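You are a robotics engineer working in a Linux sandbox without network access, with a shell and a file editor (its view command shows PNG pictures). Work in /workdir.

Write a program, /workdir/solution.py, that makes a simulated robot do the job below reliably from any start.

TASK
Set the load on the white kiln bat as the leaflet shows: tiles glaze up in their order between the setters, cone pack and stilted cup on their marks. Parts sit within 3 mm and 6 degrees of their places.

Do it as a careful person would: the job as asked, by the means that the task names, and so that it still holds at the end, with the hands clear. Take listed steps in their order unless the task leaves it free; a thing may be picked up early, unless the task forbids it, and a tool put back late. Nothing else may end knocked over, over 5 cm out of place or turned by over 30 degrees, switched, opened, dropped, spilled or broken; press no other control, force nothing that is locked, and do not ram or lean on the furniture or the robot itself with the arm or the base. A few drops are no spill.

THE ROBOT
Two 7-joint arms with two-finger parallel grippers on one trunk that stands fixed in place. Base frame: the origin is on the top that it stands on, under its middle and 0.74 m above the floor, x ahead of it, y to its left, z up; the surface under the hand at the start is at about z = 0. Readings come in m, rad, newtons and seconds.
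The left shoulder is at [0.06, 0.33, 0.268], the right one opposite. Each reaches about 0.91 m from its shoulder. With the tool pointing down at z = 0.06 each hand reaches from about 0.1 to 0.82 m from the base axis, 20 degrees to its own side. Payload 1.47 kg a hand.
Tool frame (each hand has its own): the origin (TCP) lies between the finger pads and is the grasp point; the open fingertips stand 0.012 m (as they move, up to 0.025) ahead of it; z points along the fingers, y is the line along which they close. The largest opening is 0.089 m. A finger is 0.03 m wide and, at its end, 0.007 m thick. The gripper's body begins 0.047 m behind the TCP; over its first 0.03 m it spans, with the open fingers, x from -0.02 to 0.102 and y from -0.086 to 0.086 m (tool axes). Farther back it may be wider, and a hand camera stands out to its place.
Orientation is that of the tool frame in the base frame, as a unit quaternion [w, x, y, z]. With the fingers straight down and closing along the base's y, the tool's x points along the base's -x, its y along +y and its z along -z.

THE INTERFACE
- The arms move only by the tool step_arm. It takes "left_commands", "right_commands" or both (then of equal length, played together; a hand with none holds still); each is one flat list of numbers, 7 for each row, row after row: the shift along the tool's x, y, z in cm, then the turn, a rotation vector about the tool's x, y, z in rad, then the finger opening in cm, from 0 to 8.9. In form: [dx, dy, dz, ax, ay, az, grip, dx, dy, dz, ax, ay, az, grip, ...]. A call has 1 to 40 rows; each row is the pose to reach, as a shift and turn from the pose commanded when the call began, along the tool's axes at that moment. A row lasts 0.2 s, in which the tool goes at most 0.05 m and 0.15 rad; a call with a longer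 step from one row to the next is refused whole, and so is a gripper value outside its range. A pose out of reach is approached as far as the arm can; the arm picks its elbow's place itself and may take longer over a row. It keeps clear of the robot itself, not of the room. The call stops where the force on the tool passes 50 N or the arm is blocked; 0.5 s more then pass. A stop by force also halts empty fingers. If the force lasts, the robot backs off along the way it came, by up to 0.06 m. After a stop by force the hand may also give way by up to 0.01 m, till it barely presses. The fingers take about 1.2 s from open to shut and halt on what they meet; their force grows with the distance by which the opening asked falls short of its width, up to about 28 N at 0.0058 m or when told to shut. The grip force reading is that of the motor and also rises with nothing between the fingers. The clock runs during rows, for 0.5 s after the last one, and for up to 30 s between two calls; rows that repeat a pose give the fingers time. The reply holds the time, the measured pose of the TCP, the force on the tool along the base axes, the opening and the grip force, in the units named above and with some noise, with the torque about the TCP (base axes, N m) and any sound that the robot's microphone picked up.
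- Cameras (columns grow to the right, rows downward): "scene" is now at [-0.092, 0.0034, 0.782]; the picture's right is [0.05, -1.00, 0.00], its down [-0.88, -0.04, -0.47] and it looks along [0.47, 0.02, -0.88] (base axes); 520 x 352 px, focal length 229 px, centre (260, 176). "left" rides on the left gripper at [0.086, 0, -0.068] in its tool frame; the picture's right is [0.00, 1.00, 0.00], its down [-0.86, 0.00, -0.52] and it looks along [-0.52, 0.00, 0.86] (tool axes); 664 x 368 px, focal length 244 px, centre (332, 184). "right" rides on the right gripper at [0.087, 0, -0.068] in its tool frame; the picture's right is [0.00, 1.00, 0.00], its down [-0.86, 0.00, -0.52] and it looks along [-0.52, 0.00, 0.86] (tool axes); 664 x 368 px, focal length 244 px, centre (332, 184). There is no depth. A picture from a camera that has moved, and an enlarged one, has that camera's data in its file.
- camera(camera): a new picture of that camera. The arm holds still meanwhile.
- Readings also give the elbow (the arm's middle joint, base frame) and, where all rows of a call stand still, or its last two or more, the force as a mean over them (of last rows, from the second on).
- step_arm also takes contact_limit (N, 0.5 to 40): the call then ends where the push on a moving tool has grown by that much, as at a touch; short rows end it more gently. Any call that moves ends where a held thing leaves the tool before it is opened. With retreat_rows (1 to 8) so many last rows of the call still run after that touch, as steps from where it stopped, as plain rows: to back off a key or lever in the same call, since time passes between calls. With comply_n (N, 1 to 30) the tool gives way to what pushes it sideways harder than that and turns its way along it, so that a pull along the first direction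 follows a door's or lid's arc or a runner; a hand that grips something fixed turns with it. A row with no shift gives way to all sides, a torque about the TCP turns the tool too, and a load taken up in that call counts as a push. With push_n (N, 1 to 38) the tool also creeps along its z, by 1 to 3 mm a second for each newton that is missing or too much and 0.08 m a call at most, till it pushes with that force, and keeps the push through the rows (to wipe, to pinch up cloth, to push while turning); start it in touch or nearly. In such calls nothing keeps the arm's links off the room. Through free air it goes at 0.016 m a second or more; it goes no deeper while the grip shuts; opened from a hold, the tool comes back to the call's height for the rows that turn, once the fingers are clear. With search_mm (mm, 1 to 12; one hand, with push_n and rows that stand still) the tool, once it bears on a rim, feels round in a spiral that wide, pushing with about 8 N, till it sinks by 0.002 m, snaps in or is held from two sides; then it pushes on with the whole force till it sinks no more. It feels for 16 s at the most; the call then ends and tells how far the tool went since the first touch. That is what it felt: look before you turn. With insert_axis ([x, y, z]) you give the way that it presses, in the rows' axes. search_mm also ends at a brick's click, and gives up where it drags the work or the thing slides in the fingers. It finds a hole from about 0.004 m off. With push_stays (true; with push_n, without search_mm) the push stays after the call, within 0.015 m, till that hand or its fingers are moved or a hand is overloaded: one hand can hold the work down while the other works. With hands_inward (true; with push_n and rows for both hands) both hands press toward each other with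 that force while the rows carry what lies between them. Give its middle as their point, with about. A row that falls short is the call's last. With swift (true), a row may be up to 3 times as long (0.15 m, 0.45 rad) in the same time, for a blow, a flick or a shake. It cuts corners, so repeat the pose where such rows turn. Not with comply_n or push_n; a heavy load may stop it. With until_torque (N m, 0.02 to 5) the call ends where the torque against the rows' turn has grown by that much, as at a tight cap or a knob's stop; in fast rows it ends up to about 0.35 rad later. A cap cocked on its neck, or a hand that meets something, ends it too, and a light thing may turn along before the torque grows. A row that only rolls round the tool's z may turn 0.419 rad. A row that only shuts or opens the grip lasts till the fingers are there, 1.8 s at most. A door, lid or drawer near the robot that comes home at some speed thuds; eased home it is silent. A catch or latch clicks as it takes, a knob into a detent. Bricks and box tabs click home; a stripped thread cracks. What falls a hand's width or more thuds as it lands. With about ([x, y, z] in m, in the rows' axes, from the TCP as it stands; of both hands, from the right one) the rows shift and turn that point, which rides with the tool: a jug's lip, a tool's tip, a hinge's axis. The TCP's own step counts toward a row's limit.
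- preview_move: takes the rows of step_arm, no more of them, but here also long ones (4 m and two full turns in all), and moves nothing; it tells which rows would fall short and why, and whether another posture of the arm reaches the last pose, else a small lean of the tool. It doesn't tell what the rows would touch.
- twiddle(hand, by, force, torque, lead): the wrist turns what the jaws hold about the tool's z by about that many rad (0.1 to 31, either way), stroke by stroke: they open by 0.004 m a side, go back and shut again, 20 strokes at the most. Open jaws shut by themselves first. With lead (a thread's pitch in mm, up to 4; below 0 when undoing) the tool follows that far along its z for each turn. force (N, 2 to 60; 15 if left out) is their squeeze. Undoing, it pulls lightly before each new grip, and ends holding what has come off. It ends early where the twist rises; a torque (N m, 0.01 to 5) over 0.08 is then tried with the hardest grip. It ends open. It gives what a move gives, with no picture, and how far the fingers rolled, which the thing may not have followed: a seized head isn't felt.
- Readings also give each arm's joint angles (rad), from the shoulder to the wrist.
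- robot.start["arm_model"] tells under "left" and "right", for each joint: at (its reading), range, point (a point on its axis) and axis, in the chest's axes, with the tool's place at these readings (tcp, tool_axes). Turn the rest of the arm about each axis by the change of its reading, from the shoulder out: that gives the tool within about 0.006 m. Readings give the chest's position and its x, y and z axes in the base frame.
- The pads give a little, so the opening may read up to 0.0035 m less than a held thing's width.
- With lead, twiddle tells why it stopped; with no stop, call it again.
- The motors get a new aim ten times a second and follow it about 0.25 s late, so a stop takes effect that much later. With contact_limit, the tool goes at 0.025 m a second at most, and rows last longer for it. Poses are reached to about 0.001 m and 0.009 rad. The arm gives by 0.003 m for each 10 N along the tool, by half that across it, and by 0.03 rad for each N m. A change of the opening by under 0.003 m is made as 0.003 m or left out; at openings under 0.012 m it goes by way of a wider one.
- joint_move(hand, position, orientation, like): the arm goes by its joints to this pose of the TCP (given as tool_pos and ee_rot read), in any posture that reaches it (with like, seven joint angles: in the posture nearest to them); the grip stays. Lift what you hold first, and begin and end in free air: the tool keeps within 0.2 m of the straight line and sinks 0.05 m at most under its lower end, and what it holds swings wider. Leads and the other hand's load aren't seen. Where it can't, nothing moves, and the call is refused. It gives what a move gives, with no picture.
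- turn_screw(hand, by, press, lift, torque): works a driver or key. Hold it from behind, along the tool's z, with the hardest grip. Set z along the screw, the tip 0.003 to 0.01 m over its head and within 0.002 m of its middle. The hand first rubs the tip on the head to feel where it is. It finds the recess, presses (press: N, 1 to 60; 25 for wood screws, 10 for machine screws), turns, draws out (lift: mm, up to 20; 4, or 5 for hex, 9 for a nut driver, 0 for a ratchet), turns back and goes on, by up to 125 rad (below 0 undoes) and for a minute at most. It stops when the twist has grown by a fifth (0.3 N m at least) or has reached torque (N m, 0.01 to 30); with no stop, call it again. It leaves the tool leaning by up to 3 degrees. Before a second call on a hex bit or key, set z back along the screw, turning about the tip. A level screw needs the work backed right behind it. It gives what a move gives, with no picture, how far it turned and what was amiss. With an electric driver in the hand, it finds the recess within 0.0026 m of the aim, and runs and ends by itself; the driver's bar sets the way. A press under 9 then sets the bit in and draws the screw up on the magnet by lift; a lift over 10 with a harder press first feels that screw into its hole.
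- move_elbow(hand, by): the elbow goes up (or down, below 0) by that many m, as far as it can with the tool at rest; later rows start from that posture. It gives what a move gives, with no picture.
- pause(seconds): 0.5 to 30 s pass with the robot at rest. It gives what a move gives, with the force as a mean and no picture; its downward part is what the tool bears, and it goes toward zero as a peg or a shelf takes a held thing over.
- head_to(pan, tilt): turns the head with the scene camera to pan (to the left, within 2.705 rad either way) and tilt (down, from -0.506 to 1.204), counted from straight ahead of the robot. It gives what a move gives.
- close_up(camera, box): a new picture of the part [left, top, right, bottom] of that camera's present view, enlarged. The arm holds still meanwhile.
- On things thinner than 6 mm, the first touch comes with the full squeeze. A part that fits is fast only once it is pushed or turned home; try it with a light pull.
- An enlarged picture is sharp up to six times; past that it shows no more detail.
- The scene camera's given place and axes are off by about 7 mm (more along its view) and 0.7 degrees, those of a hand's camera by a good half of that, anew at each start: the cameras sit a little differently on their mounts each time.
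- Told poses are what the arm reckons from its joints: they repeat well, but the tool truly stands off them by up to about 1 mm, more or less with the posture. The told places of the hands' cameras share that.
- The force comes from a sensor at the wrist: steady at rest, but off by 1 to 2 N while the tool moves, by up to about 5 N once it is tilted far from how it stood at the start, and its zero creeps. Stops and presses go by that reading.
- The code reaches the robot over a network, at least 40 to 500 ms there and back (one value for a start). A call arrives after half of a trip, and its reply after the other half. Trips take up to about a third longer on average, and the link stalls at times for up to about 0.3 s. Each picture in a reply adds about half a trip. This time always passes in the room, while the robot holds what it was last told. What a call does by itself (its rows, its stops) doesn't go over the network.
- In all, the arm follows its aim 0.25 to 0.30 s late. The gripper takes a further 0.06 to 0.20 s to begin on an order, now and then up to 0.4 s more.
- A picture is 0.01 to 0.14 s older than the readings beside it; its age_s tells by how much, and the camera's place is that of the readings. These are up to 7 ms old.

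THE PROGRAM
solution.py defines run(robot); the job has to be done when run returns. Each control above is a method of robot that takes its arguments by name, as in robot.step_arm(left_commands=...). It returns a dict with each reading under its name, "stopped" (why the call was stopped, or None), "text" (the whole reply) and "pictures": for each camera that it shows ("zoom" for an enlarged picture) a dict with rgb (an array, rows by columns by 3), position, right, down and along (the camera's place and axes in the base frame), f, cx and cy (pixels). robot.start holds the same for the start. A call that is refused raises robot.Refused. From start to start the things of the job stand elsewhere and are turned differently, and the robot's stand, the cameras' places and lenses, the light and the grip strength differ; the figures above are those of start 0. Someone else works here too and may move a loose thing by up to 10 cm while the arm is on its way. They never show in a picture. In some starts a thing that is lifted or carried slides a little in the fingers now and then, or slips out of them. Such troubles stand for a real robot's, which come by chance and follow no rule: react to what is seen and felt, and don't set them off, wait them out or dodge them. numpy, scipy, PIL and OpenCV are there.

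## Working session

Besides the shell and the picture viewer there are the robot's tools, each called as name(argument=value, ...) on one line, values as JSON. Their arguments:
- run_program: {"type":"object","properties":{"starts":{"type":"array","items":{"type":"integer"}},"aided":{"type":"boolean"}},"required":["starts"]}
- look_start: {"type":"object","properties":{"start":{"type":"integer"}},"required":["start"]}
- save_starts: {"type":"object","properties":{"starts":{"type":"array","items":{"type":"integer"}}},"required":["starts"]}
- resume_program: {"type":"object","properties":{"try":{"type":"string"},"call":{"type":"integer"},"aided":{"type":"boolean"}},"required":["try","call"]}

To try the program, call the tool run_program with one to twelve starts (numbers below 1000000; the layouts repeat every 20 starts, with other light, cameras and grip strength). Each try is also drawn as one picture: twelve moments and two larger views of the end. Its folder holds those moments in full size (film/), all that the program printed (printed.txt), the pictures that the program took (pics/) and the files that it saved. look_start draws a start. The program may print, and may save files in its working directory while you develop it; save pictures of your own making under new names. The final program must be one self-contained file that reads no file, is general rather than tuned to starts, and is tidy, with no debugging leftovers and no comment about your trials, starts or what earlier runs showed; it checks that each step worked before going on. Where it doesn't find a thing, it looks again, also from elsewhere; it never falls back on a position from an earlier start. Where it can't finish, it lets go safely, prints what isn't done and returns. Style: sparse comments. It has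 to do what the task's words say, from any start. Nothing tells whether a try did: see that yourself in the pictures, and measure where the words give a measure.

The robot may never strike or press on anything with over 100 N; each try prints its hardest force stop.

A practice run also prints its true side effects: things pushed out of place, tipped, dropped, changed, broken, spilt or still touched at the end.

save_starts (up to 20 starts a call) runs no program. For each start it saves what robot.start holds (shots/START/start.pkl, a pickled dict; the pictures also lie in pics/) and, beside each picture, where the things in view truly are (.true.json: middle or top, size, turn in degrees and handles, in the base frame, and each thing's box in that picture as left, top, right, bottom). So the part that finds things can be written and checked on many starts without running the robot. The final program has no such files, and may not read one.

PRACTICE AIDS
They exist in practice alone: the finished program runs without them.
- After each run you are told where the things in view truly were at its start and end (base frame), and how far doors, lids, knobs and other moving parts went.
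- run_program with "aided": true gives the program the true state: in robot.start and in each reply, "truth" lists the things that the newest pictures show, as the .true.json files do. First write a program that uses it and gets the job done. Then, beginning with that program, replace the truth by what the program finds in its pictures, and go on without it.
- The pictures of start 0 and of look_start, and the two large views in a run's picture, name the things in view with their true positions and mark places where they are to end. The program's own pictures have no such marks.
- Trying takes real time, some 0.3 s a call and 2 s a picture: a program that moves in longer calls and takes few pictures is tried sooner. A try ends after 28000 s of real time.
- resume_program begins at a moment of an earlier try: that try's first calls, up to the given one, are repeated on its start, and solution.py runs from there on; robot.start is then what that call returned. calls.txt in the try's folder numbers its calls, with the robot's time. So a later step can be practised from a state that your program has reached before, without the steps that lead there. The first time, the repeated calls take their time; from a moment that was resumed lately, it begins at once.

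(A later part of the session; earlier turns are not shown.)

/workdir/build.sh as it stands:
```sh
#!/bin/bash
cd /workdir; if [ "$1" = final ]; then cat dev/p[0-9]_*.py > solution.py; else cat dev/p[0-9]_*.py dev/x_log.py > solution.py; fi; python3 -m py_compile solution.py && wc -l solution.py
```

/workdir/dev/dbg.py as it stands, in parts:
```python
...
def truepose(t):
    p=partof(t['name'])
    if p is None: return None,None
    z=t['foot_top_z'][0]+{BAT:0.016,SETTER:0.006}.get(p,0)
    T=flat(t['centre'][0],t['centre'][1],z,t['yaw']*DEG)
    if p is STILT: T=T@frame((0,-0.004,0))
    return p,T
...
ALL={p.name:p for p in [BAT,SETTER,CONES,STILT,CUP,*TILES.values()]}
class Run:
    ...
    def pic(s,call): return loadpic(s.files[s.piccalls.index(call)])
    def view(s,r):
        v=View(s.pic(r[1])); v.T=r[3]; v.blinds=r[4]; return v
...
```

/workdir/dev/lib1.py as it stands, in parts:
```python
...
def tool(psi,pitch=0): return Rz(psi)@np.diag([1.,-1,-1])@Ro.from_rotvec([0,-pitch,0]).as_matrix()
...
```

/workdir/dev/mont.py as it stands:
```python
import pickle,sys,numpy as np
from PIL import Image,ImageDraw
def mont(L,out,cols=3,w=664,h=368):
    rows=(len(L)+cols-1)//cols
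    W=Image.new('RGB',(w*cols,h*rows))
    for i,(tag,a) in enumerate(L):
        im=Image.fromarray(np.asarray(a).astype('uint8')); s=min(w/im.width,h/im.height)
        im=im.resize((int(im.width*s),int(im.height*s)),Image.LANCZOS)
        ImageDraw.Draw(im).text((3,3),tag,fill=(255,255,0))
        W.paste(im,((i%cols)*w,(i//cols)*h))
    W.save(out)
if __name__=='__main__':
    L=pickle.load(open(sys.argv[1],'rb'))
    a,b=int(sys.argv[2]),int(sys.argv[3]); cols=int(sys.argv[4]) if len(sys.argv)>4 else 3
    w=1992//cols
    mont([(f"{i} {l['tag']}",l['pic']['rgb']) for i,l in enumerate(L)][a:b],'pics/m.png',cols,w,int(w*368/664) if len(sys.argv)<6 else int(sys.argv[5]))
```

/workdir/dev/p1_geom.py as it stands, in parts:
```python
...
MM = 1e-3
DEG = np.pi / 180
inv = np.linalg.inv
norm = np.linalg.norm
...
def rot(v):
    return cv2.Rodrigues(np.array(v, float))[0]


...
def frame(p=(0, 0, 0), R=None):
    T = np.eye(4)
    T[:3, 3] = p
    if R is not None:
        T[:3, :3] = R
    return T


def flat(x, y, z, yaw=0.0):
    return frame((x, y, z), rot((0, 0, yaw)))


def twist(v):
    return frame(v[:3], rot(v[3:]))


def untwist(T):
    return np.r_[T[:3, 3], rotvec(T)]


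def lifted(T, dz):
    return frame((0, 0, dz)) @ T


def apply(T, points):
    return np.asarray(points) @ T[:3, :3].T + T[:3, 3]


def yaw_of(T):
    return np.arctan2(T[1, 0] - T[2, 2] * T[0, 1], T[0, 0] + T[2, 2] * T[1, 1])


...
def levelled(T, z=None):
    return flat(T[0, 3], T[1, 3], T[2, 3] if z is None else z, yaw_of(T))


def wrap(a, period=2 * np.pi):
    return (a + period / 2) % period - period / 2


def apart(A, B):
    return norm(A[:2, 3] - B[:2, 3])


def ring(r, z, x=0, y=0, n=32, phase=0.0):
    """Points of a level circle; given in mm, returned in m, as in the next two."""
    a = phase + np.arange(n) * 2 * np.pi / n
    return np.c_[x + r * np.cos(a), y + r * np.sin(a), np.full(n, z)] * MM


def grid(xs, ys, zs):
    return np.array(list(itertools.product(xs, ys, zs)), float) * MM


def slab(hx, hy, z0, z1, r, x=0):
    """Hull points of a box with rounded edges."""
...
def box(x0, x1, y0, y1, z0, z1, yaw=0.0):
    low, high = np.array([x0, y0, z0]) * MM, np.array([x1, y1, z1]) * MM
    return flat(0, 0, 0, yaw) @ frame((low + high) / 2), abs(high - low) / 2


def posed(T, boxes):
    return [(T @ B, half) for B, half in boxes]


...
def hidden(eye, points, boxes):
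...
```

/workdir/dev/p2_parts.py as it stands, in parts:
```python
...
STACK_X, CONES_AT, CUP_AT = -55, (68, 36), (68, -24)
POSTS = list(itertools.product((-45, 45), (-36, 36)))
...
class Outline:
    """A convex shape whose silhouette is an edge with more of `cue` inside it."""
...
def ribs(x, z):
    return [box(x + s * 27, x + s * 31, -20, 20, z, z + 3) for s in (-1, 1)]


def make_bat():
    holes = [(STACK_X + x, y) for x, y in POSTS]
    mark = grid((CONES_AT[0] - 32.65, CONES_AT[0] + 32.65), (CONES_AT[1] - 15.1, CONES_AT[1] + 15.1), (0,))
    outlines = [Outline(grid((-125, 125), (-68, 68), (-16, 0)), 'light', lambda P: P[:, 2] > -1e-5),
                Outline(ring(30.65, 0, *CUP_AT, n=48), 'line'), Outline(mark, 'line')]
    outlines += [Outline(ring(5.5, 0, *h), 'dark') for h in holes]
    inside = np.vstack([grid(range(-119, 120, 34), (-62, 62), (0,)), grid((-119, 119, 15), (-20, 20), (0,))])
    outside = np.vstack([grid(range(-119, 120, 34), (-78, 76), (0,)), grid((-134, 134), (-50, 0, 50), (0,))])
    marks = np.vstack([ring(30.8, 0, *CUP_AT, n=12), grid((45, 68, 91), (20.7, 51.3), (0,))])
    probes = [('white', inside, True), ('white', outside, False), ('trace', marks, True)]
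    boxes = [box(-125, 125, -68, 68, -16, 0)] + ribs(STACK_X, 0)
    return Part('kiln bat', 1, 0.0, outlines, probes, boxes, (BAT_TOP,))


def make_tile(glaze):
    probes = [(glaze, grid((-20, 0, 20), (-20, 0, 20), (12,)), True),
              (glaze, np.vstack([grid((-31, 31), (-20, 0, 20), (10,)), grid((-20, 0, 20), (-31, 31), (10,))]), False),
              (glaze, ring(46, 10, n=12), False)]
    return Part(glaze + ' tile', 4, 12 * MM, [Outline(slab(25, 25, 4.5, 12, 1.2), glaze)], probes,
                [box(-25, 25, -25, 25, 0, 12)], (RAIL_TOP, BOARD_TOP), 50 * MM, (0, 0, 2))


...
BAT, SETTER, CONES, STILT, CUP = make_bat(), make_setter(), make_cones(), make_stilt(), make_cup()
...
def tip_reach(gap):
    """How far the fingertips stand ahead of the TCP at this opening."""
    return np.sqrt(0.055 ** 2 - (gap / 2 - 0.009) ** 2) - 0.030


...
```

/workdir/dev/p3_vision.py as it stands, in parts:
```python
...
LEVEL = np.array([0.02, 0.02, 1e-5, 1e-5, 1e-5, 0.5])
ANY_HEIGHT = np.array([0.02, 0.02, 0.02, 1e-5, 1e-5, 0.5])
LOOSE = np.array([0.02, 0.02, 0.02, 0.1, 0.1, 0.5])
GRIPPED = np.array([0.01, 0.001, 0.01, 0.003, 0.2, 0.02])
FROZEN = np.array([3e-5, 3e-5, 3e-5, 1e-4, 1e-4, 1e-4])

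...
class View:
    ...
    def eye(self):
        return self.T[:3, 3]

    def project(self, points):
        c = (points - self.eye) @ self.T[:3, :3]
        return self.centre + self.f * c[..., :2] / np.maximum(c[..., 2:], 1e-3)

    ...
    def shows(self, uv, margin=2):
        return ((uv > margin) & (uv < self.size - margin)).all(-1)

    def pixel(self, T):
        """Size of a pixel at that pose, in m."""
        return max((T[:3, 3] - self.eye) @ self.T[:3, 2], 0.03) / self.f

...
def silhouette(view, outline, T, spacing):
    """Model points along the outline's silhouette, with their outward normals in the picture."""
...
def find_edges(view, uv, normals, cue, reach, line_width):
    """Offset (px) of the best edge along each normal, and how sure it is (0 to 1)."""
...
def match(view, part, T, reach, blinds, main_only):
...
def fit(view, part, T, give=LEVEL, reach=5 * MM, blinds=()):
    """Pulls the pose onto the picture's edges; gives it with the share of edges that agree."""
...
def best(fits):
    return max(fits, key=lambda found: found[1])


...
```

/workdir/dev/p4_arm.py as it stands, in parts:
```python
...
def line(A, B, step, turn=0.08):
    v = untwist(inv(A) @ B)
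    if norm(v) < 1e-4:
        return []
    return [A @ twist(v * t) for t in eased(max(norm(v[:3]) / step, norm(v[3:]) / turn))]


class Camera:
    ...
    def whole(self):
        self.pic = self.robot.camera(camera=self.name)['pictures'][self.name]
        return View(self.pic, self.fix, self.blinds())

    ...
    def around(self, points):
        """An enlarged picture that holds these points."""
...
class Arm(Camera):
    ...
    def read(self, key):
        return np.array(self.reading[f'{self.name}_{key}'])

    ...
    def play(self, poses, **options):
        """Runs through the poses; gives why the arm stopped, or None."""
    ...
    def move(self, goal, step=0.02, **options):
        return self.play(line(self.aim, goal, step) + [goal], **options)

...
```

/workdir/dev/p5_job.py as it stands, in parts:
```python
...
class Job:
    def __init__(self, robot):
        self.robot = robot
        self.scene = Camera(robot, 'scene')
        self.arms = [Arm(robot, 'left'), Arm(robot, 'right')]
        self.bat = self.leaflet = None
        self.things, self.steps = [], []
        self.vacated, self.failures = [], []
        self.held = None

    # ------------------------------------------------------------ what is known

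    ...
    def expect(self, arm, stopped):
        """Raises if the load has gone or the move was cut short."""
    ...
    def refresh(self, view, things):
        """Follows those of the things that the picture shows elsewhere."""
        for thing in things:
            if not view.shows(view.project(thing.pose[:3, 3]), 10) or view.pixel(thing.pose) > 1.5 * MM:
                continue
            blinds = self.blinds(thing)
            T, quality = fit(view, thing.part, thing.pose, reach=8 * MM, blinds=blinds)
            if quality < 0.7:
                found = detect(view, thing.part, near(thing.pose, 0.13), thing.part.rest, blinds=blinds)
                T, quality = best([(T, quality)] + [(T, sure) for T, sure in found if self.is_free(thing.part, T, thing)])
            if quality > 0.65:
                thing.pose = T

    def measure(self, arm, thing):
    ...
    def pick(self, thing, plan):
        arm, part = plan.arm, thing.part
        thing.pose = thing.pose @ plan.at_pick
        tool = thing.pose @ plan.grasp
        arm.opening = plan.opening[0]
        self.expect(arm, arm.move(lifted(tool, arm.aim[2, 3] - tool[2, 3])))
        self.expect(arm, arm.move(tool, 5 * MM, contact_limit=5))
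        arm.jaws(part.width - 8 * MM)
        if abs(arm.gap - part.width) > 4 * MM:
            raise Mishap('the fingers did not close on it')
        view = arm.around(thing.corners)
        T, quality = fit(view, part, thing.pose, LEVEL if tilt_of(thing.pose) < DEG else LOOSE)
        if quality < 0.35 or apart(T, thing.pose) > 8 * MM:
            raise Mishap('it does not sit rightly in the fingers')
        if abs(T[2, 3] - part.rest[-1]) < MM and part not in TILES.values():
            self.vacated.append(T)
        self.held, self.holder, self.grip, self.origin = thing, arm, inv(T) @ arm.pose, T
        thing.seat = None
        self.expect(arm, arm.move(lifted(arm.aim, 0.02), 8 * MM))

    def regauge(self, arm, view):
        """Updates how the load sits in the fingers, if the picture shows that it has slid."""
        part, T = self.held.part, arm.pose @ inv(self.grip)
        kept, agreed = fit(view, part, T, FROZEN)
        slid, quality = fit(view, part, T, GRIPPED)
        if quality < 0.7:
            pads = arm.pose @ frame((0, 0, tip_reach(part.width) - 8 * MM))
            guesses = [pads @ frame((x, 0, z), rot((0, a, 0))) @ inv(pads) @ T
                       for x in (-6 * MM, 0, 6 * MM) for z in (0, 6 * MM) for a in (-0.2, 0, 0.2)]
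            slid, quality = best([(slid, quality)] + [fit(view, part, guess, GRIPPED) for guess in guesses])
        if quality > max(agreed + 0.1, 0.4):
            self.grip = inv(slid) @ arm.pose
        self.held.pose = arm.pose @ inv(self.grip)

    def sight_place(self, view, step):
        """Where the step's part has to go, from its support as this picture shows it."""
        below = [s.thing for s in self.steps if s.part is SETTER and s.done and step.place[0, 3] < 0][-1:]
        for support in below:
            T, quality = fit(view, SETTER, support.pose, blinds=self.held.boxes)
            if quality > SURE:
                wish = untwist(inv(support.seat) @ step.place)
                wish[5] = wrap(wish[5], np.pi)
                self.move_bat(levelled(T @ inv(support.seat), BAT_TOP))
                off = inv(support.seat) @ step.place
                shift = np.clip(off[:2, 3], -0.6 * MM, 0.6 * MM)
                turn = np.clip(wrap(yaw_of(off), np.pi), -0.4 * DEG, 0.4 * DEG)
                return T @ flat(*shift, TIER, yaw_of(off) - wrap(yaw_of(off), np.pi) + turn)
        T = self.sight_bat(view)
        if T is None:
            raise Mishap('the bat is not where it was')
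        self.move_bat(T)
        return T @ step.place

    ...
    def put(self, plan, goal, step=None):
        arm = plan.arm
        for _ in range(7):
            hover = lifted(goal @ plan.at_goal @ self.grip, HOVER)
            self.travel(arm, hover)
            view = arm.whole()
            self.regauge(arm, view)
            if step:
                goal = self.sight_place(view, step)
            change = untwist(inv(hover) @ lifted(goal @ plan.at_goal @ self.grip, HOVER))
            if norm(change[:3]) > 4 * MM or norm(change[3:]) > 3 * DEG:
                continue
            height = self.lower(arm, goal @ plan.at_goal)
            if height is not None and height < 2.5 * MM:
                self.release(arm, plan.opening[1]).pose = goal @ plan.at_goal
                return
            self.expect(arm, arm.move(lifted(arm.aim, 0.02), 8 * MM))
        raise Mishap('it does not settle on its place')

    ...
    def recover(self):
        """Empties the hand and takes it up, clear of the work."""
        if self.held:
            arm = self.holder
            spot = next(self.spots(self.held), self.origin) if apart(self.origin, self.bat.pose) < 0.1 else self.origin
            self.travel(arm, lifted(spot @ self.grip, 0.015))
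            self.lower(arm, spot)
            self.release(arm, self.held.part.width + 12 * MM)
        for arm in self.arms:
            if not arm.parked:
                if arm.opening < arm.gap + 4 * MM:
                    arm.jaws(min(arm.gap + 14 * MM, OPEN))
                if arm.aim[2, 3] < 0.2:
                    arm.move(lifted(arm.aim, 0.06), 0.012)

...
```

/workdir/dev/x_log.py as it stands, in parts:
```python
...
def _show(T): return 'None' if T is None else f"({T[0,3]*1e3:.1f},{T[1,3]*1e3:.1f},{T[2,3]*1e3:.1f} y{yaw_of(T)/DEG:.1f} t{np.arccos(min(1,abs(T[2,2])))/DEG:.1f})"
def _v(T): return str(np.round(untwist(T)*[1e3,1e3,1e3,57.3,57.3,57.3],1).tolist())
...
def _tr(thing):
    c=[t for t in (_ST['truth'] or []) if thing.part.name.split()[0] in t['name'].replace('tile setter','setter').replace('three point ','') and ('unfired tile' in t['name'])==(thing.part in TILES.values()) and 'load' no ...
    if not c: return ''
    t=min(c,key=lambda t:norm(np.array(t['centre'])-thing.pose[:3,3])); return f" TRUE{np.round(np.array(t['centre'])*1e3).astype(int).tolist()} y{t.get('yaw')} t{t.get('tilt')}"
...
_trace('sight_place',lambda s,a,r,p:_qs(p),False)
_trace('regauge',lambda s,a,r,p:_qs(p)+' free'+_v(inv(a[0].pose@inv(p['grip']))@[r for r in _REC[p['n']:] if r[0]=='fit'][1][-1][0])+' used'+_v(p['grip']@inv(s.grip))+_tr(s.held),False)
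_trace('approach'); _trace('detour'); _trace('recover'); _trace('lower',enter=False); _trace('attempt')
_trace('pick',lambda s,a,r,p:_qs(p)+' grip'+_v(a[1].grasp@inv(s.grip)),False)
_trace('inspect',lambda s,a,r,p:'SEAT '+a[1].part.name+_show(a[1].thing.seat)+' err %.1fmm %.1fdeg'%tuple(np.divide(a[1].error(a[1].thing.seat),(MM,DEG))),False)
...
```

View /workdir/pics/m.png

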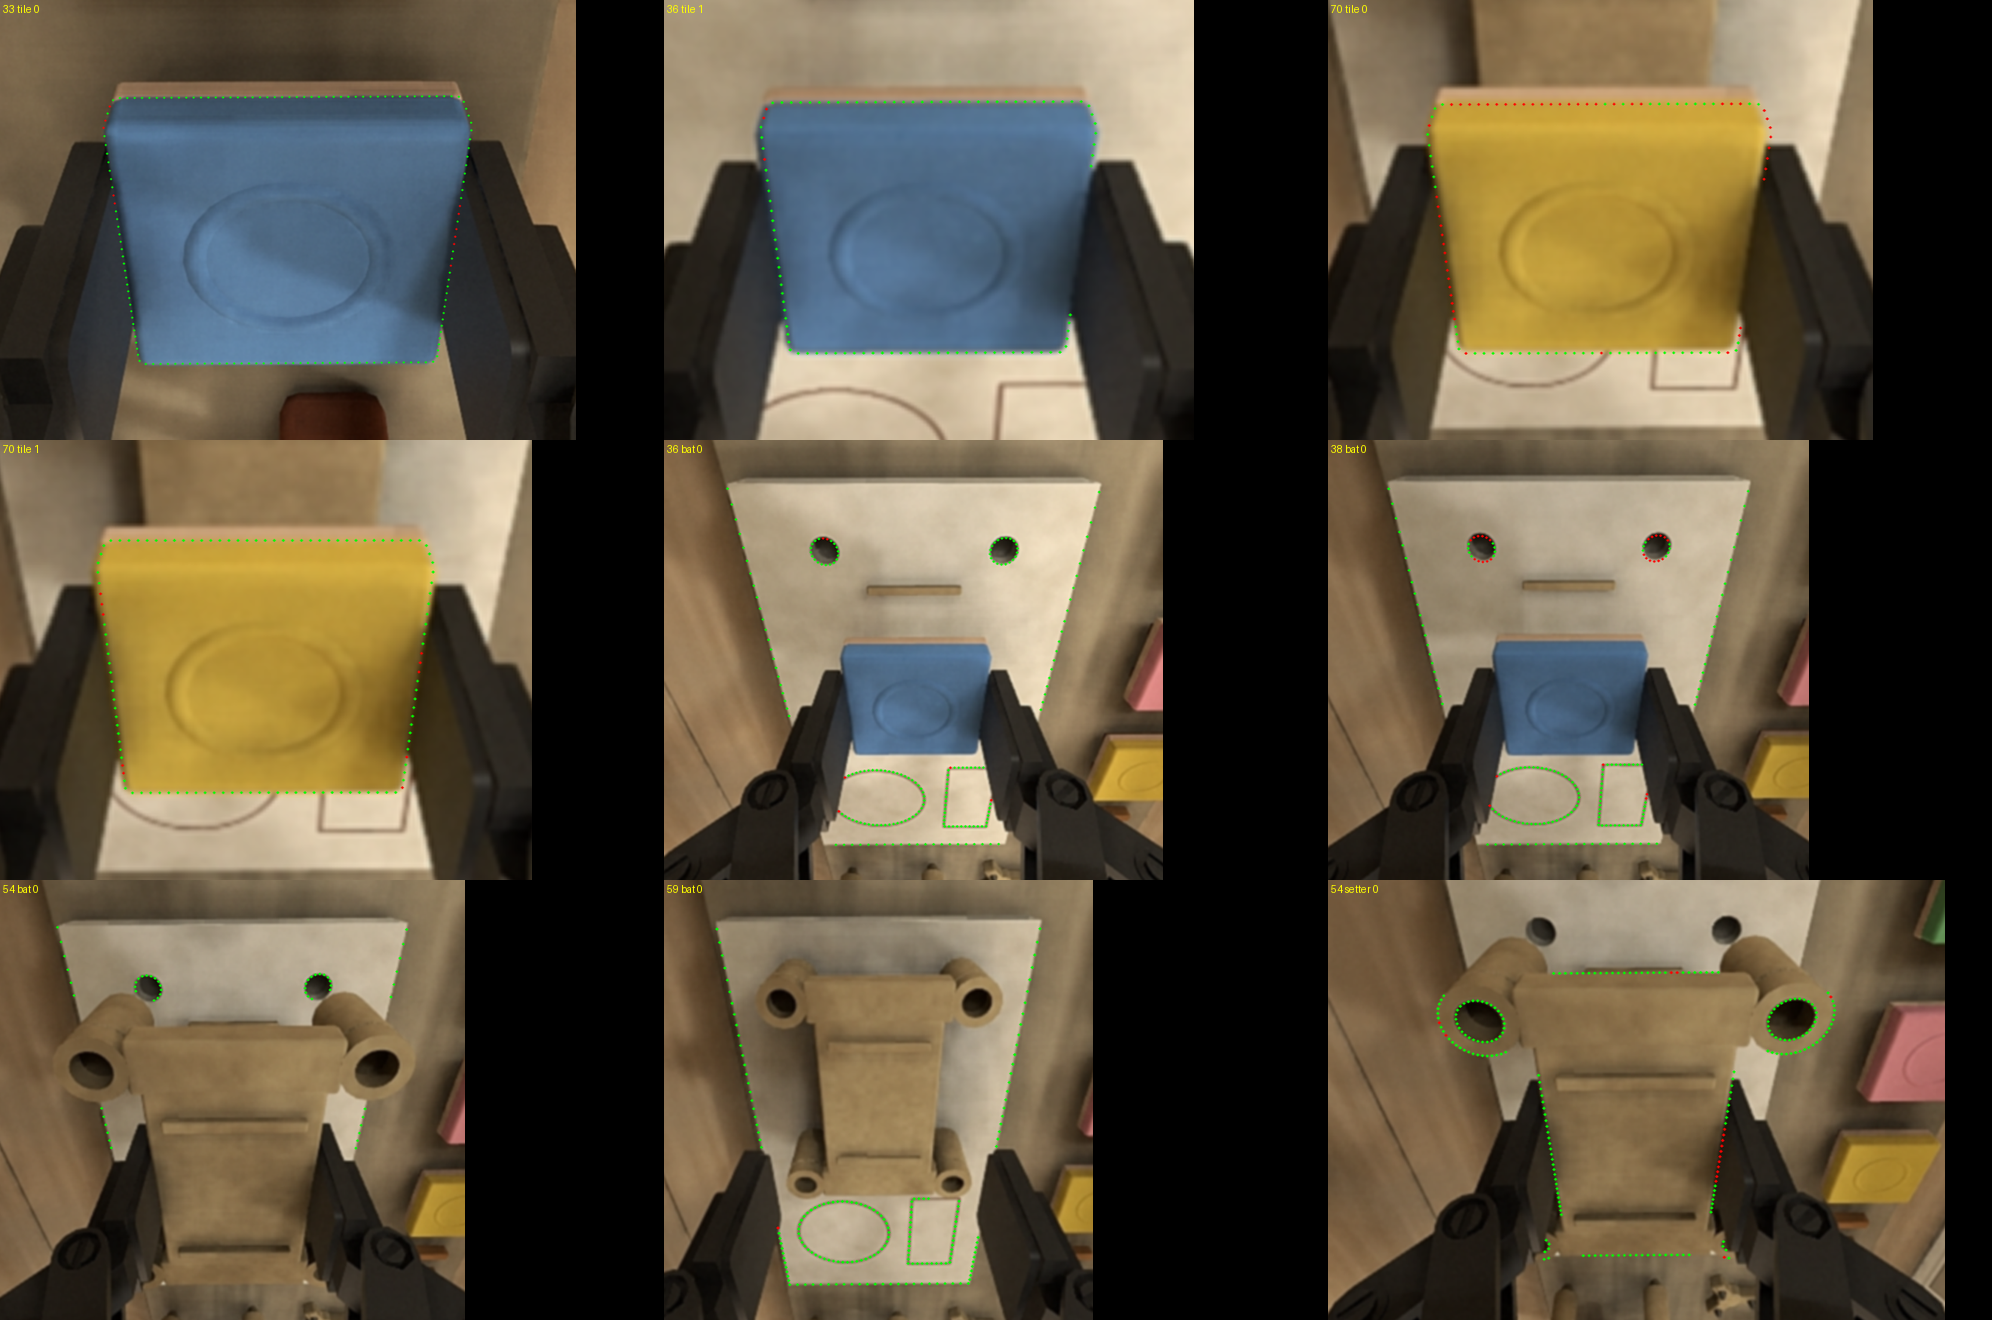

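```bash
cd /workdir; grep -E "left the tool|regauge|lower|pick  q" runs/007_start0/log.txt | tail -n +12 | cut -c1-200; cat > dev/t11.py <<'E'
exec(open('/workdir/dev/dbg.py').read())
R=Run('007')
# tile model: half width, edge radius, glaze bottom, top
V=[]
for r in R.fits:
    if 'tile' in r[2] and r[-1][1]>.8 and r[6][2]<1e-4 and r[6][0]>.01 and r[1]>27 and r[1] not in [v[0] for v in V]:
        v=R.view(r)
        if v.f>400: V.append((r[1],v,ALL[r[2]],r[-1][0]))
print(len(V),[v[0] for v in V])
def pts(p): 
    h,r,zl,zt=p; return np.vstack([q for q in [slab(h,h,0,zt,r)] ])
def model(p):
    h,r,zl,zt,rc=p
    a=np.linspace(0,np.pi/2,4); out=[]
    for sx,sy in itertools.product((-1,1),repeat=2):
        for b in a:
            for inset,z in ((0,zl),(0,zt-r),(r*.293,zt-r*.293),(r,zt)):
                out.append((sx*(h-inset-rc+rc*np.cos(b)),sy*(h-inset-rc+rc*np.sin(b)),z))
    return np.array(out)*MM
p=np.array([25,1.2,4.5,12,1.]); X=[np.r_[T[:2,3]*1e3,yaw_of(T)/DEG] for _,_,_,T in V]
for it in range(3):
    E=[]
    for (c,v,part,T),x in zip(V,X):
        part.outlines[0].points=model(p); P,n,e,sure,main=match(v,part,flat(x[0]*MM,x[1]*MM,T[2,3],x[2]*DEG),5,(),False); E.append(e[sure>.5][::2])
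    def res(y):
        out=[]; M=model(y[:5])
        for k,(c,v,part,T) in enumerate(V):
            x=y[5+3*k:8+3*k]; T=flat(x[0]*MM,x[1]*MM,T[2,3],x[2]*DEG)
            hull=cv2.convexHull(v.project(apply(T,M)).astype(np.float32))
            out+=[cv2.pointPolygonTest(hull,(float(a),float(b)),True)*v.pixel(T)*1e3 for a,b in E[k]]
        return np.r_[out,(y[:5]-[25,1.2,4.5,12,1])*[.3,.3,.3,30,.3]]
    def jac(y):
        r0=res(y); return np.stack([(res(y+e*.02)-r0)/.02 for e in np.eye(len(y))],1)
    r=least_squares(res,np.r_[p,np.ravel(X)],jac,loss='soft_l1',f_scale=.2,max_nfev=5)
    p=r.x[:5]; X=r.x[5:].reshape(-1,3); print(p,np.std(r.fun))
E
python3 dev/t11.py
cat > dev/t12.py <<'E'
exec(open('/workdir/dev/dbg.py').read())
R=Run('007')
V={}
for r in R.fits:
    if 'bat' in r[2] and r[1]>27 and r[-1][1]>.6: V[r[1]]=(R.view(r),r[-1][0])
def test(name,give):
    out=[]
    for c,(v,T) in V.items():
        T,q=fit(v,BAT,T,give); out.append([*(apply(T,[-.055,0,0])*1e3),*(untwist(inv(levelled(T))@T)[3:5]/DEG),yaw_of(T)/DEG,q])
    out=np.array(out); print(name,out.mean(0),out.std(0)); print('    y',out[:,1].round(1))
print(list(V))
test('level',LEVEL); test('height',ANY_HEIGHT); test('loose',LOOSE)
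BAT.outlines[0]=Outline(grid((-125,125),(-68,68),(0,)),'light')
test('level',LEVEL); test('height',ANY_HEIGHT); test('loose',LOOSE)
E
python3 dev/t12.py
```

```text
[ 88  201.2]   < regauge  q0.72,0.91 free[-1.1, -0.4, -1.5, 0.0, 1.3, 0.1] used[-1.1, -0.4, -1.5, 0.0, 1.3, 0.1] TRUE[258, 87, 105] y-92.0 t0 
[ 90  207.2]   < lower -0.0011  
[104  231.9]     r 6r->(258.7,89.1,108.6 y88.0 t0.0) lag[-0.1, -0.2, -0.6, 0.2, 0.2, 0.1] gap41.4 F[-0.2, 0.0, 0.4]  STOP stopped in row 6 (right hand): the held thing left the tool; the commanded pos
[116  260.1]   < pick  q0.80 grip[0.3, -0.5, 0.0, -0.2, 0.2, -0.1] 
[118  262.0]   < regauge  q0.74,0.92 free[-2.5, -0.5, -2.5, 0.0, 2.2, 0.1] used[-2.5, -0.5, -2.5, 0.0, 2.2, 0.1] TRUE[258, 87, 105] y-92.0 t0 
[120  268.1]   < lower -0.0017  
[134  293.2]   < pick  q0.85 grip[1.1, -0.5, -0.4, -0.1, 0.4, -0.2] 
[136  295.5]   < regauge  q0.70,0.94 free[-1.7, -0.1, -1.6, 0.0, 1.5, -0.1] used[-1.7, -0.1, -1.6, 0.0, 1.5, -0.1] TRUE[258, 87, 105] y-92.0 t0 
[138  301.5]   < lower -0.0010  
[152  326.8]   < pick  q0.85 grip[0.9, -0.6, -0.2, -0.3, 0.3, -0.2] 
[154  328.8]   < regauge  q0.64,0.94 free[-1.9, -0.2, -2.1, 0.0, 1.5, 0.0] used[-1.9, -0.2, -2.1, 0.0, 1.5, 0.0] TRUE[257, 87, 105] y-92.0 t0 
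[156  335.0]   < lower -0.0011  
[170  359.6]     r 6r->(258.7,89.6,108.6 y88.4 t0.0) lag[0.2, 0.5, -0.2, 0.3, 0.3, 0.2] gap41.4 F[0.0, 0.2, 0.0]  STOP stopped in row 6 (right hand): the held thing left the tool; the commanded pose i
[182  387.8]   < pick  q0.90 grip[-0.4, -0.5, -0.4, -0.5, 0.6, -0.2] 
[184  389.7]   < regauge  q0.78,0.90 free[-1.6, -0.1, -1.8, 0.0, 0.9, 0.1] used[-1.6, -0.1, -1.8, 0.0, 0.9, 0.1] TRUE[258, 87, 106] y-92.0 t1 
[186  395.9]   < lower -0.0014  
23 [29, 33, 44, 63, 67, 76, 81, 85, 94, 99, 103, 111, 115, 124, 129, 133, 142, 147, 151, 160, 165, 169, 190]
[24.86  0.7   4.82 11.88  1.68] 0.14887461150763898
[24.86  1.01  4.85 12.1   1.75] 0.133966507099311
[24.88  0.98  4.86 12.01  1.77] 0.11491989188033261
[36, 38, 43, 54, 59, 75, 93, 123, 141, 159, 189]
level [259.    87.13  28.    -0.    -0.   -91.8    0.98] [0.12 0.32 0.   0.   0.   0.02 0.04]
    y [87.6 86.9 87.3 87.9 86.8 87.  87.  86.9 87.  87.  87. ]
height [259.01  87.38  28.18  -0.    -0.   -91.82   0.99] [0.11 0.38 0.18 0.   0.   0.01 0.01]
    y [87.9 87.8 87.9 87.9 87.  87.3 87.  87.  87.1 87.1 87.2]
loose [259.03  87.3   28.17  -0.07  -0.01 -91.82   0.99] [0.11 0.44 0.11 0.08 0.11 0.02 0.01]
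    y [87.9 87.9 87.9 87.8 86.9 87.2 86.9 86.9 86.9 86.9 87.1]
level [259.02  87.74  28.    -0.    -0.   -91.81   0.9 ] [0.11 0.51 0.   0.   0.   0.02 0.06]
    y [87.9 87.9 87.8 87.8 87.  87.2 87.5 88.5 88.7 87.8 87.1]
height [259.05  88.12  28.54  -0.    -0.   -91.82   0.97] [0.12 0.39 0.29 0.   0.   0.03 0.03]
    y [88.  88.  87.9 87.8 87.7 88.  87.8 88.6 88.7 88.  88.9]
loose [259.07  88.12  28.21  -0.1   -0.18 -91.83   0.96] [0.12 0.38 0.12 0.06 0.08 0.02 0.03]
    y [87.9 87.9 87.8 87.7 87.7 88.  87.9 88.5 88.7 88.1 88.9]
```

```bash
cd /workdir; cat > dev/t13.py <<'E'
exec(open('/workdir/dev/dbg.py').read())
L=[]
R=Run('007')
for c in (9,18,20,22): L.append((str(c),R.pic(c)['rgb']))
D=pickle.load(open(f'runs/006_start7/log.pkl','rb'))['log']; C=[l for l in D if l['tag']=='cal']
for k in (0,1): L.append(('7',C[k]['pic']['rgb']))
mont(L,'pics/m.png',2,996,552)
E
python3 dev/t13.py
```

```text
(no output)
```

View /workdir/pics/m.png

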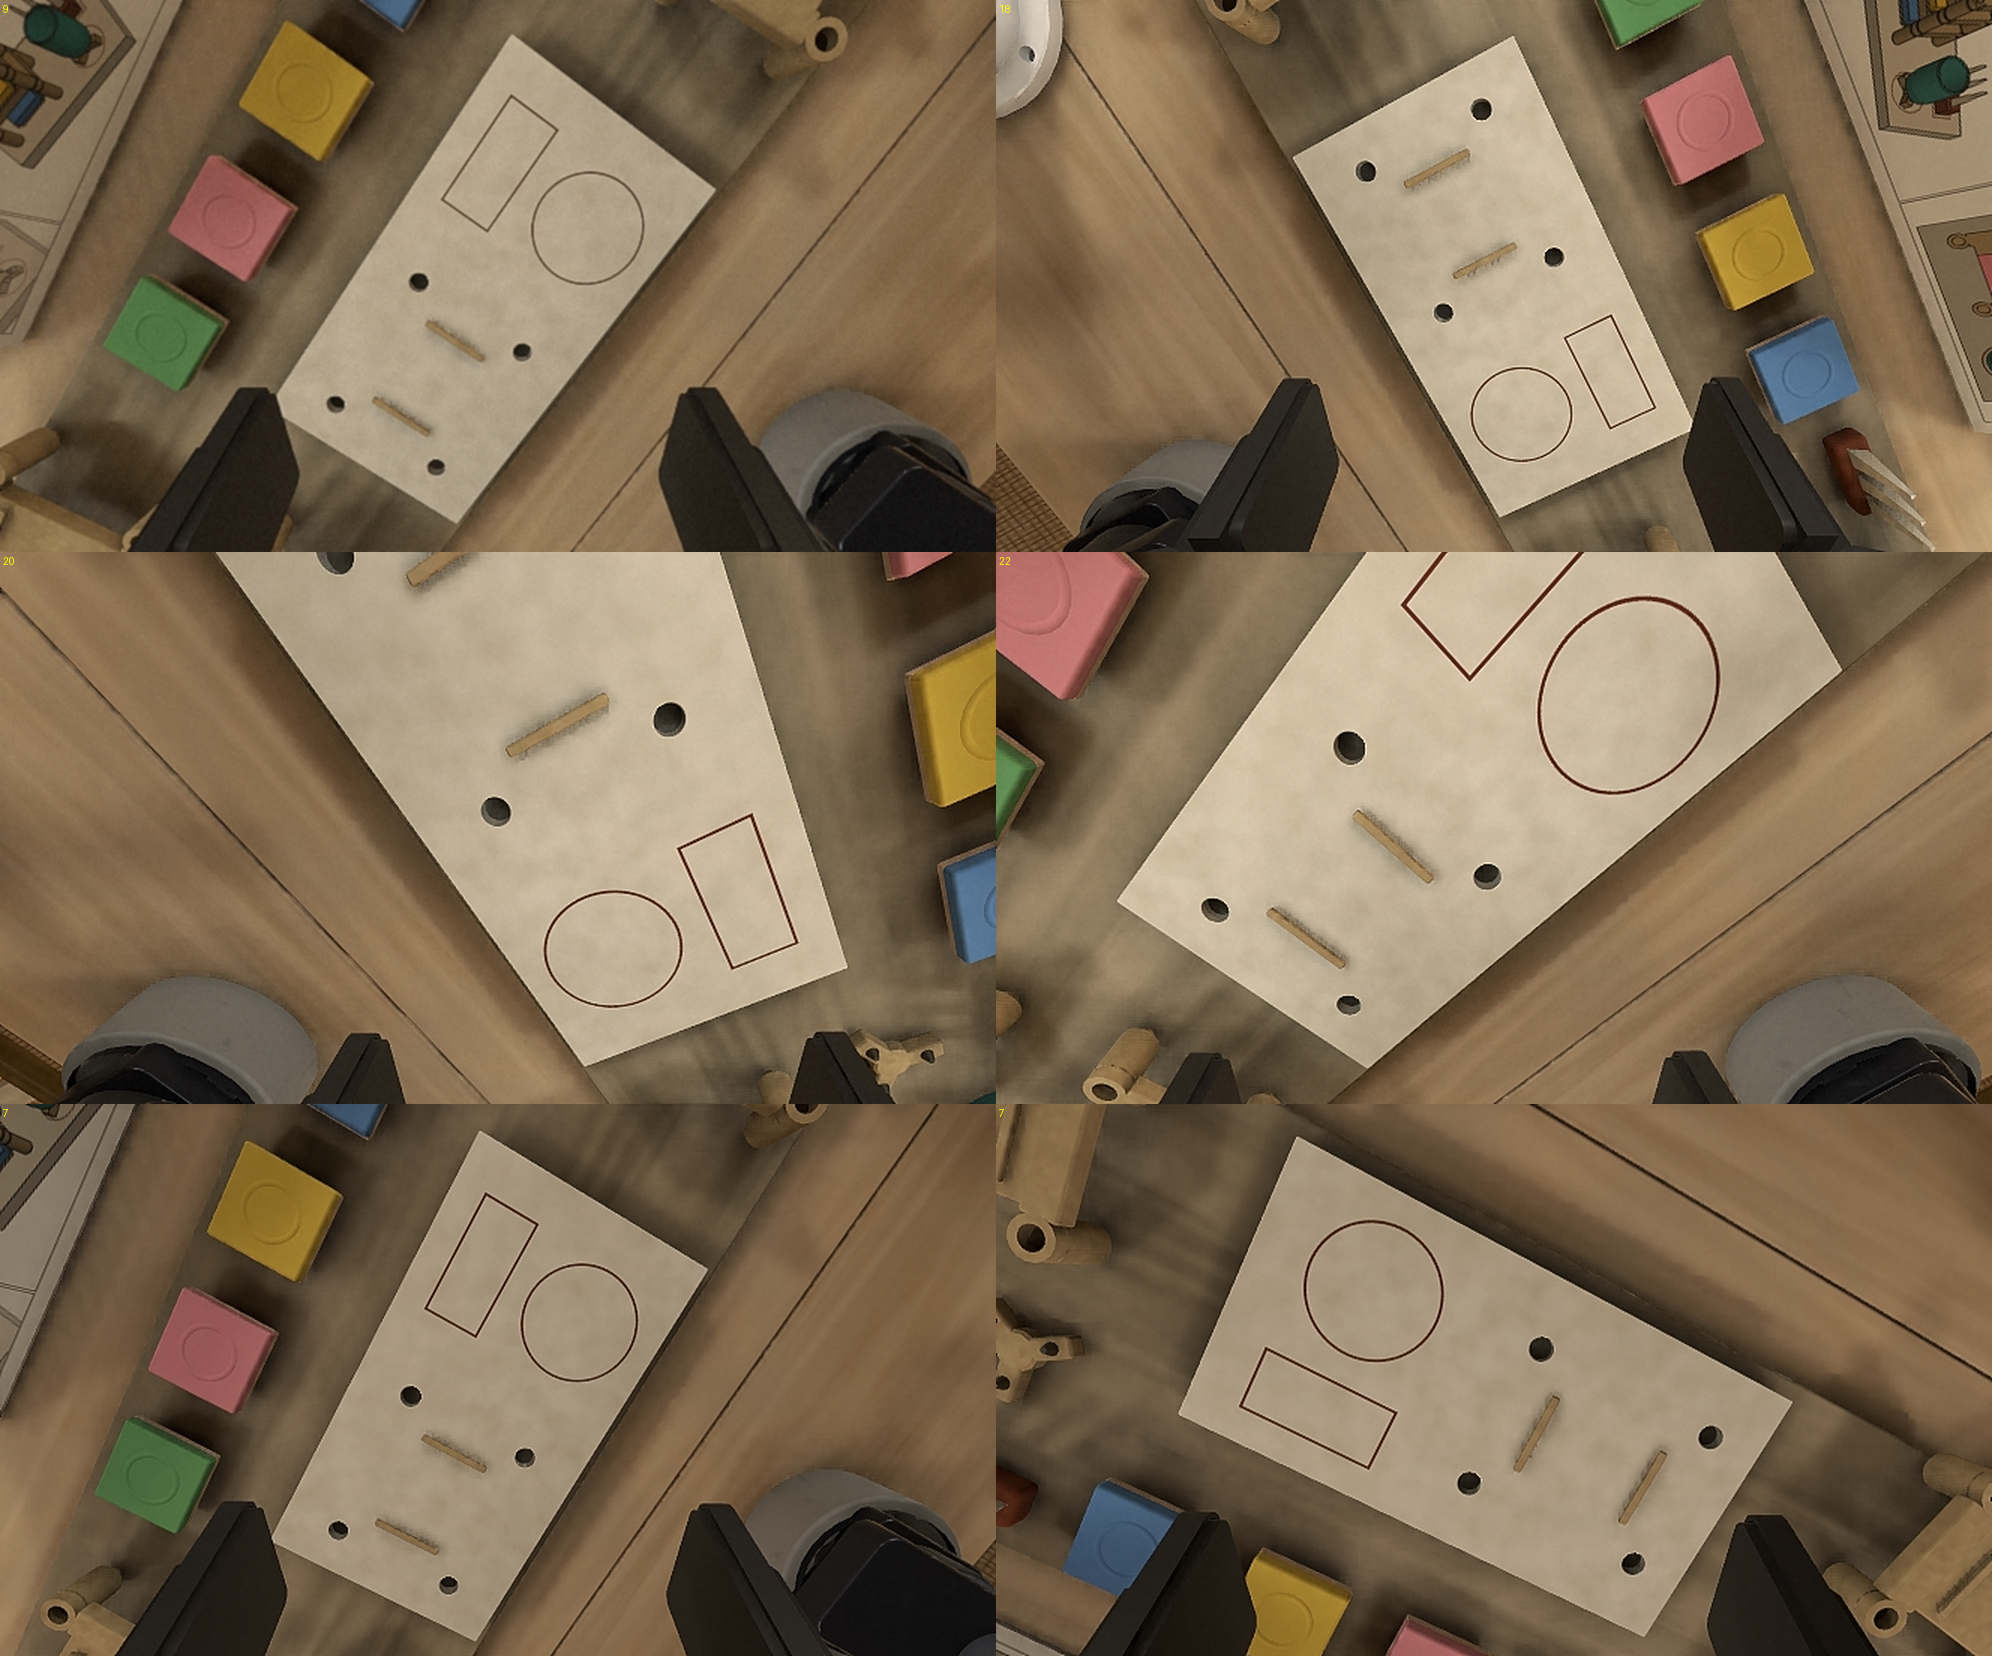

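```bash
cd /workdir; cat > dev/bundle.py <<'E'
def bundle(part,model,p,prior,V,free=(0,1,2,3,4,5),iters=3,names=None):
    p=np.array(p,float); p0=p.copy(); Ts=[T for v,T in V]
    for it in range(iters):
        H=np.diag(1/np.array(prior)**2); g=H@(p-p0); part.outlines=model(p); tot=[]
        Ms=[model(p+e*.05) for e in np.eye(len(p))]
        for k,(v,_) in enumerate(V):
            give=np.array([LOOSE[i] if i in free else 1e-5 for i in range(6)])
            T=Ts[k]=fit(v,part,Ts[k],give,2*MM)[0]; px=v.pixel(T); E=[]
            for o in part.outlines:
                P,n=silhouette(v,o,T,max(4,2*MM/px)); X=apply(T,P); uv=v.project(X)
                ok=v.shows(uv,4)&~hidden(v.eye,X,v.blinds+(posed(T,part.blinds) if o.main else []))
                if not ok.any(): E.append([]); continue
                off,sure=find_edges(v,uv[ok],n[ok],o.cue,max(1.2*MM/px,2.5),1.2*MM/px)
                E.append((uv[ok]+n[ok]*off[:,None])[sure>.5])
            def res(M,T):
                out=[]
                for o,e in zip(M,E):
                    if len(e):
                        hull=cv2.convexHull(v.project(apply(T,o.points)).astype(np.float32))
                        out+=[cv2.pointPolygonTest(hull,(float(a),float(b)),True)*px*1e3 for a,b in e]
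                return np.array(out)
            r=res(part.outlines,T)
            if len(r)<15: continue
            tot.append(r); w=1/np.sqrt(1+(r/.25)**2)/.5
            A=np.stack([(res(M,T)-r)/.05 for M in Ms],1)*w[:,None]
            B=np.stack([(res(part.outlines,T@twist(np.eye(6)[i]*(5e-5 if i<3 else 5e-4)))-r) for i in free],1)*w[:,None]
            Q=np.linalg.qr(B)[0]; A=A-Q@(Q.T@A)
            H+=A.T@A; g+=A.T@(r*w)
        p-=np.linalg.solve(H,g)
    print(' '.join(f'{n}={x:.2f}({s:.2f})' for n,x,s in zip(names.split(),p,np.sqrt(np.diag(inv(H))))),'rms',np.std(np.concatenate(tot)).round(3))
    part.outlines=model(p); return p
E
cat > dev/t14.py <<'E'
exec(open('/workdir/dev/dbg.py').read()); exec(open('/workdir/dev/bundle.py').read())
V=[]
for s in (18,7,4):
    D=pickle.load(open(f'runs/006_start{s}/log.pkl','rb')); B=[truepose(t)[1] for t in D['truth'] if 'bat' in t['name']][0]
    for l in D['log']:
        if l['tag']=='cal':
            v=View(l['pic'],blinds=l['view']['blinds']); T,q=fit(v,BAT,B,LOOSE,8*MM)
            if q>.8: V.append((v,T))
R=Run('007'); W={}
for r in R.fits:
    if 'bat' in r[2] and r[1]>5 and r[-1][1]>.8 and r[1]<60: W[r[1]]=(R.view(r),r[-1][0])
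V+=list(W.values()); print(len(V))
def model(p):
    mz,cr,cx,cy,hx,hy,rx,ry,x0,x1,y,ez,hr,bx,bw,bl,bh=p
    o=[Outline(grid((x0,x1),(-y,y),(-16,ez)),'light',lambda P:P[:,2]>-1e-3+ez*MM),Outline(ring(cr,mz,cx,cy,n=48),'line'),Outline(grid((rx-hx,rx+hx),(ry-hy,ry+hy),(mz,)),'line')]
    o+=[Outline(ring(hr,0,STACK_X+a,b),'dark') for a,b in POSTS]
    o+=[Outline(grid((STACK_X+s*bx-bw,STACK_X+s*bx+bw),(-bl,bl),(0,bh)),'any',main=False) for s in(-1,1)]
    return o
bundle(BAT,model,[0,30.65,68,-24,32.65,15.1,68,36,-125,125,68,0,5.5,29,2,20,3],[2]*17,V,names='mz cr cx cy hx hy rx ry x0 x1 y ez hr bx bw bl bh')
E
python3 dev/t14.py
```

```text
61
mz=0.64(0.06) cr=30.42(0.02) cx=68.01(0.04) cy=-23.88(0.02) hx=32.37(0.02) hy=14.99(0.01) rx=68.02(0.04) ry=35.87(0.02) x0=-124.85(0.05) x1=124.83(0.07) y=68.03(0.03) ez=0.04(0.06) hr=5.52(0.01) bx=28.58(0.02) bw=2.10(0.02) bl=19.94(0.03) bh=2.50(0.08) rms 0.252
```

```bash
cd /workdir; python3 - <<'E'
s=open('dev/p2_parts.py').read()
s=s.replace("""    mark = grid((CONES_AT[0] - 32.65, CONES_AT[0] + 32.65), (CONES_AT[1] - 15.1, CONES_AT[1] + 15.1), (0,))
    outlines = [Outline(grid((-125, 125), (-68, 68), (-16, 0)), 'light', lambda P: P[:, 2] > -1e-5),
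                Outline(ring(30.65, 0, *CUP_AT, n=48), 'line'), Outline(mark, 'line')]
    outlines += [Outline(ring(5.5, 0, *h), 'dark') for h in holes]
""","""    mark = grid((CONES_AT[0] - 32.4, CONES_AT[0] + 32.4), (CONES_AT[1] - 15, CONES_AT[1] + 15), (0.6,))
    outlines = [Outline(grid((-124.9, 124.9), (-68, 68), (-16, 0)), 'light', lambda P: P[:, 2] > -1e-5),
                Outline(ring(30.4, 0.6, *CUP_AT, n=48), 'line'), Outline(mark, 'line')]
    outlines += [Outline(ring(5.5, 0, *h), 'dark') for h in holes]
    outlines += [Outline(grid((STACK_X + s * 26.5, STACK_X + s * 30.7), (-20, 20), (0, 2.5)), 'any', main=False)
                 for s in (-1, 1)]
""")
s=s.replace("box(x + s * 27, x + s * 31,","box(x + s * 26.5, x + s * 30.5,")
s=s.replace("slab(25, 25, 4.5, 12, 1.2)","slab(24.9, 24.9, 4.75, 12, 1.1)")
open('dev/p2_parts.py','w').write(s)
s=open('dev/p3_vision.py').read()
s=s.replace("FROZEN = np.array([3e-5, 3e-5, 3e-5, 1e-4, 1e-4, 1e-4])","SAGGED = np.array([1e-5, 0.001, 0.01, 1e-5, 1e-5, 0.02])")
open('dev/p3_vision.py','w').write(s)
s=open('dev/p5_job.py').read()
a=s.index("    def regauge("); b=s.index("    def sight_place(")
s=s[:a]+'''    def regauge(self, arm):
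        """Measures again how the load sits in the fingers, as it may have slid."""
        part, T = self.held.part, arm.pose @ inv(self.grip)
        view = arm.around(apply(T, part.corners))
        free, quality = fit(view, part, T, GRIPPED)
        if quality < 0.7:
            pads = arm.pose @ frame((0, 0, tip_reach(part.width) - 8 * MM))
            guesses = [pads @ frame((x, 0, z), rot((0, a, 0))) @ inv(pads) @ T
                       for x in (-6 * MM, 0, 6 * MM) for z in (0, 6 * MM) for a in (-0.2, 0, 0.2)]
            free, quality = best([(free, quality)] + [fit(view, part, guess, GRIPPED) for guess in guesses])
        if quality > 0.4:
            free = free @ self.bias
            sagged, _ = fit(view, part, lifted(T, free[2, 3] - T[2, 3]), SAGGED)
            beyond = untwist(inv(sagged) @ free)
            self.grip = inv(sagged if norm(beyond[:3]) < 2 * MM and norm(beyond[3:]) < 2 * DEG else free) @ arm.pose
        self.held.pose = arm.pose @ inv(self.grip)

'''+s[b:]
s=s.replace("""            view = arm.whole()
            self.regauge(arm, view)
            if step:
                goal = self.sight_place(view, step)""","""            self.regauge(arm)
            if step:
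                goal = self.sight_place(arm.whole(), step)""")
s=s.replace("""        thing.seat = None
        self.expect(arm, arm.move(lifted(arm.aim, 0.02), 8 * MM))""","""        self.bias = inv(fit(view, part, T, GRIPPED)[0]) @ T
        thing.seat = None
        self.expect(arm, arm.move(lifted(arm.aim, 0.02), 8 * MM))""")
s=s.replace("height < 2.5 * MM","height < 1.8 * MM")
s=s.replace("""                wish = untwist(inv(support.seat) @ step.place)
                wish[5] = wrap(wish[5], np.pi)
""","")
s=s.replace("""        self.expect(arm, arm.move(lifted(tool, arm.aim[2, 3] - tool[2, 3])))
        self.expect(arm, arm.move(tool, 5 * MM, contact_limit=5))""","""        above = lifted(tool, arm.aim[2, 3] - tool[2, 3])
        self.expect(arm, arm.play(line(arm.aim, above, 5 * MM) + line(above, tool, 5 * MM) + [tool], contact_limit=5))""")
s=s.replace("""            if quality > 0.65:
                thing.pose = T
""","""            if quality > 0.65 and apart(T, thing.pose) > 2 * MM:
                thing.pose = T
""")
s=s.replace("""                if arm.opening < arm.gap + 4 * MM:""","""                if arm.opening < arm.gap - MM or self.last_seen is not None:""")
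s=s.replace("""        self.held = None

    # ---""","""        self.held = self.last_seen = None

    # ---""",1)
open('dev/p5_job.py','w').write(s)
s=open('dev/x_log.py').read()
s=s.replace("""[r for r in _REC[p['n']:] if r[0]=='fit'][1][-1][0])+""","""[r for r in _REC[p['n']:] if r[0]=='fit'][0][-1][0]@s.bias)+""")
s=s.replace("""' grip'+_v(a[1].grasp@inv(s.grip))""","""' grip'+_v(a[1].grasp@inv(s.grip))+' bias'+_v(s.bias)""")
s=s.replace("""+_tr(s.held),False)""","""+_show(s.held.pose)+_tr(s.held),False)""")
open('dev/x_log.py','w').write(s)
E
./build.sh; sed -i 's/^BAT.outlines\[0\].*$/raise SystemExit/' dev/t12.py; python3 dev/t12.py
```

```text
1367 solution.py
[36, 38, 43, 54, 59, 75, 93, 123, 141, 159, 189]
level [259.01  87.54  28.    -0.    -0.   -91.82   0.99] [0.12 0.13 0.   0.   0.   0.01 0.01]
    y [87.8 87.6 87.5 87.7 87.4 87.5 87.5 87.3 87.5 87.5 87.5]
height [259.02  87.74  28.19  -0.    -0.   -91.82   0.99] [0.12 0.12 0.12 0.   0.   0.01 0.01]
    y [87.9 87.8 87.9 87.7 87.6 87.9 87.6 87.5 87.7 87.7 87.8]
loose [259.04  87.85  28.11  -0.04  -0.09 -91.82   0.99] [0.12 0.1  0.09 0.08 0.04 0.01 0.01]
    y [87.8 87.8 88.  87.7 87.8 88.1 87.8 87.8 87.8 87.8 88. ]
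```

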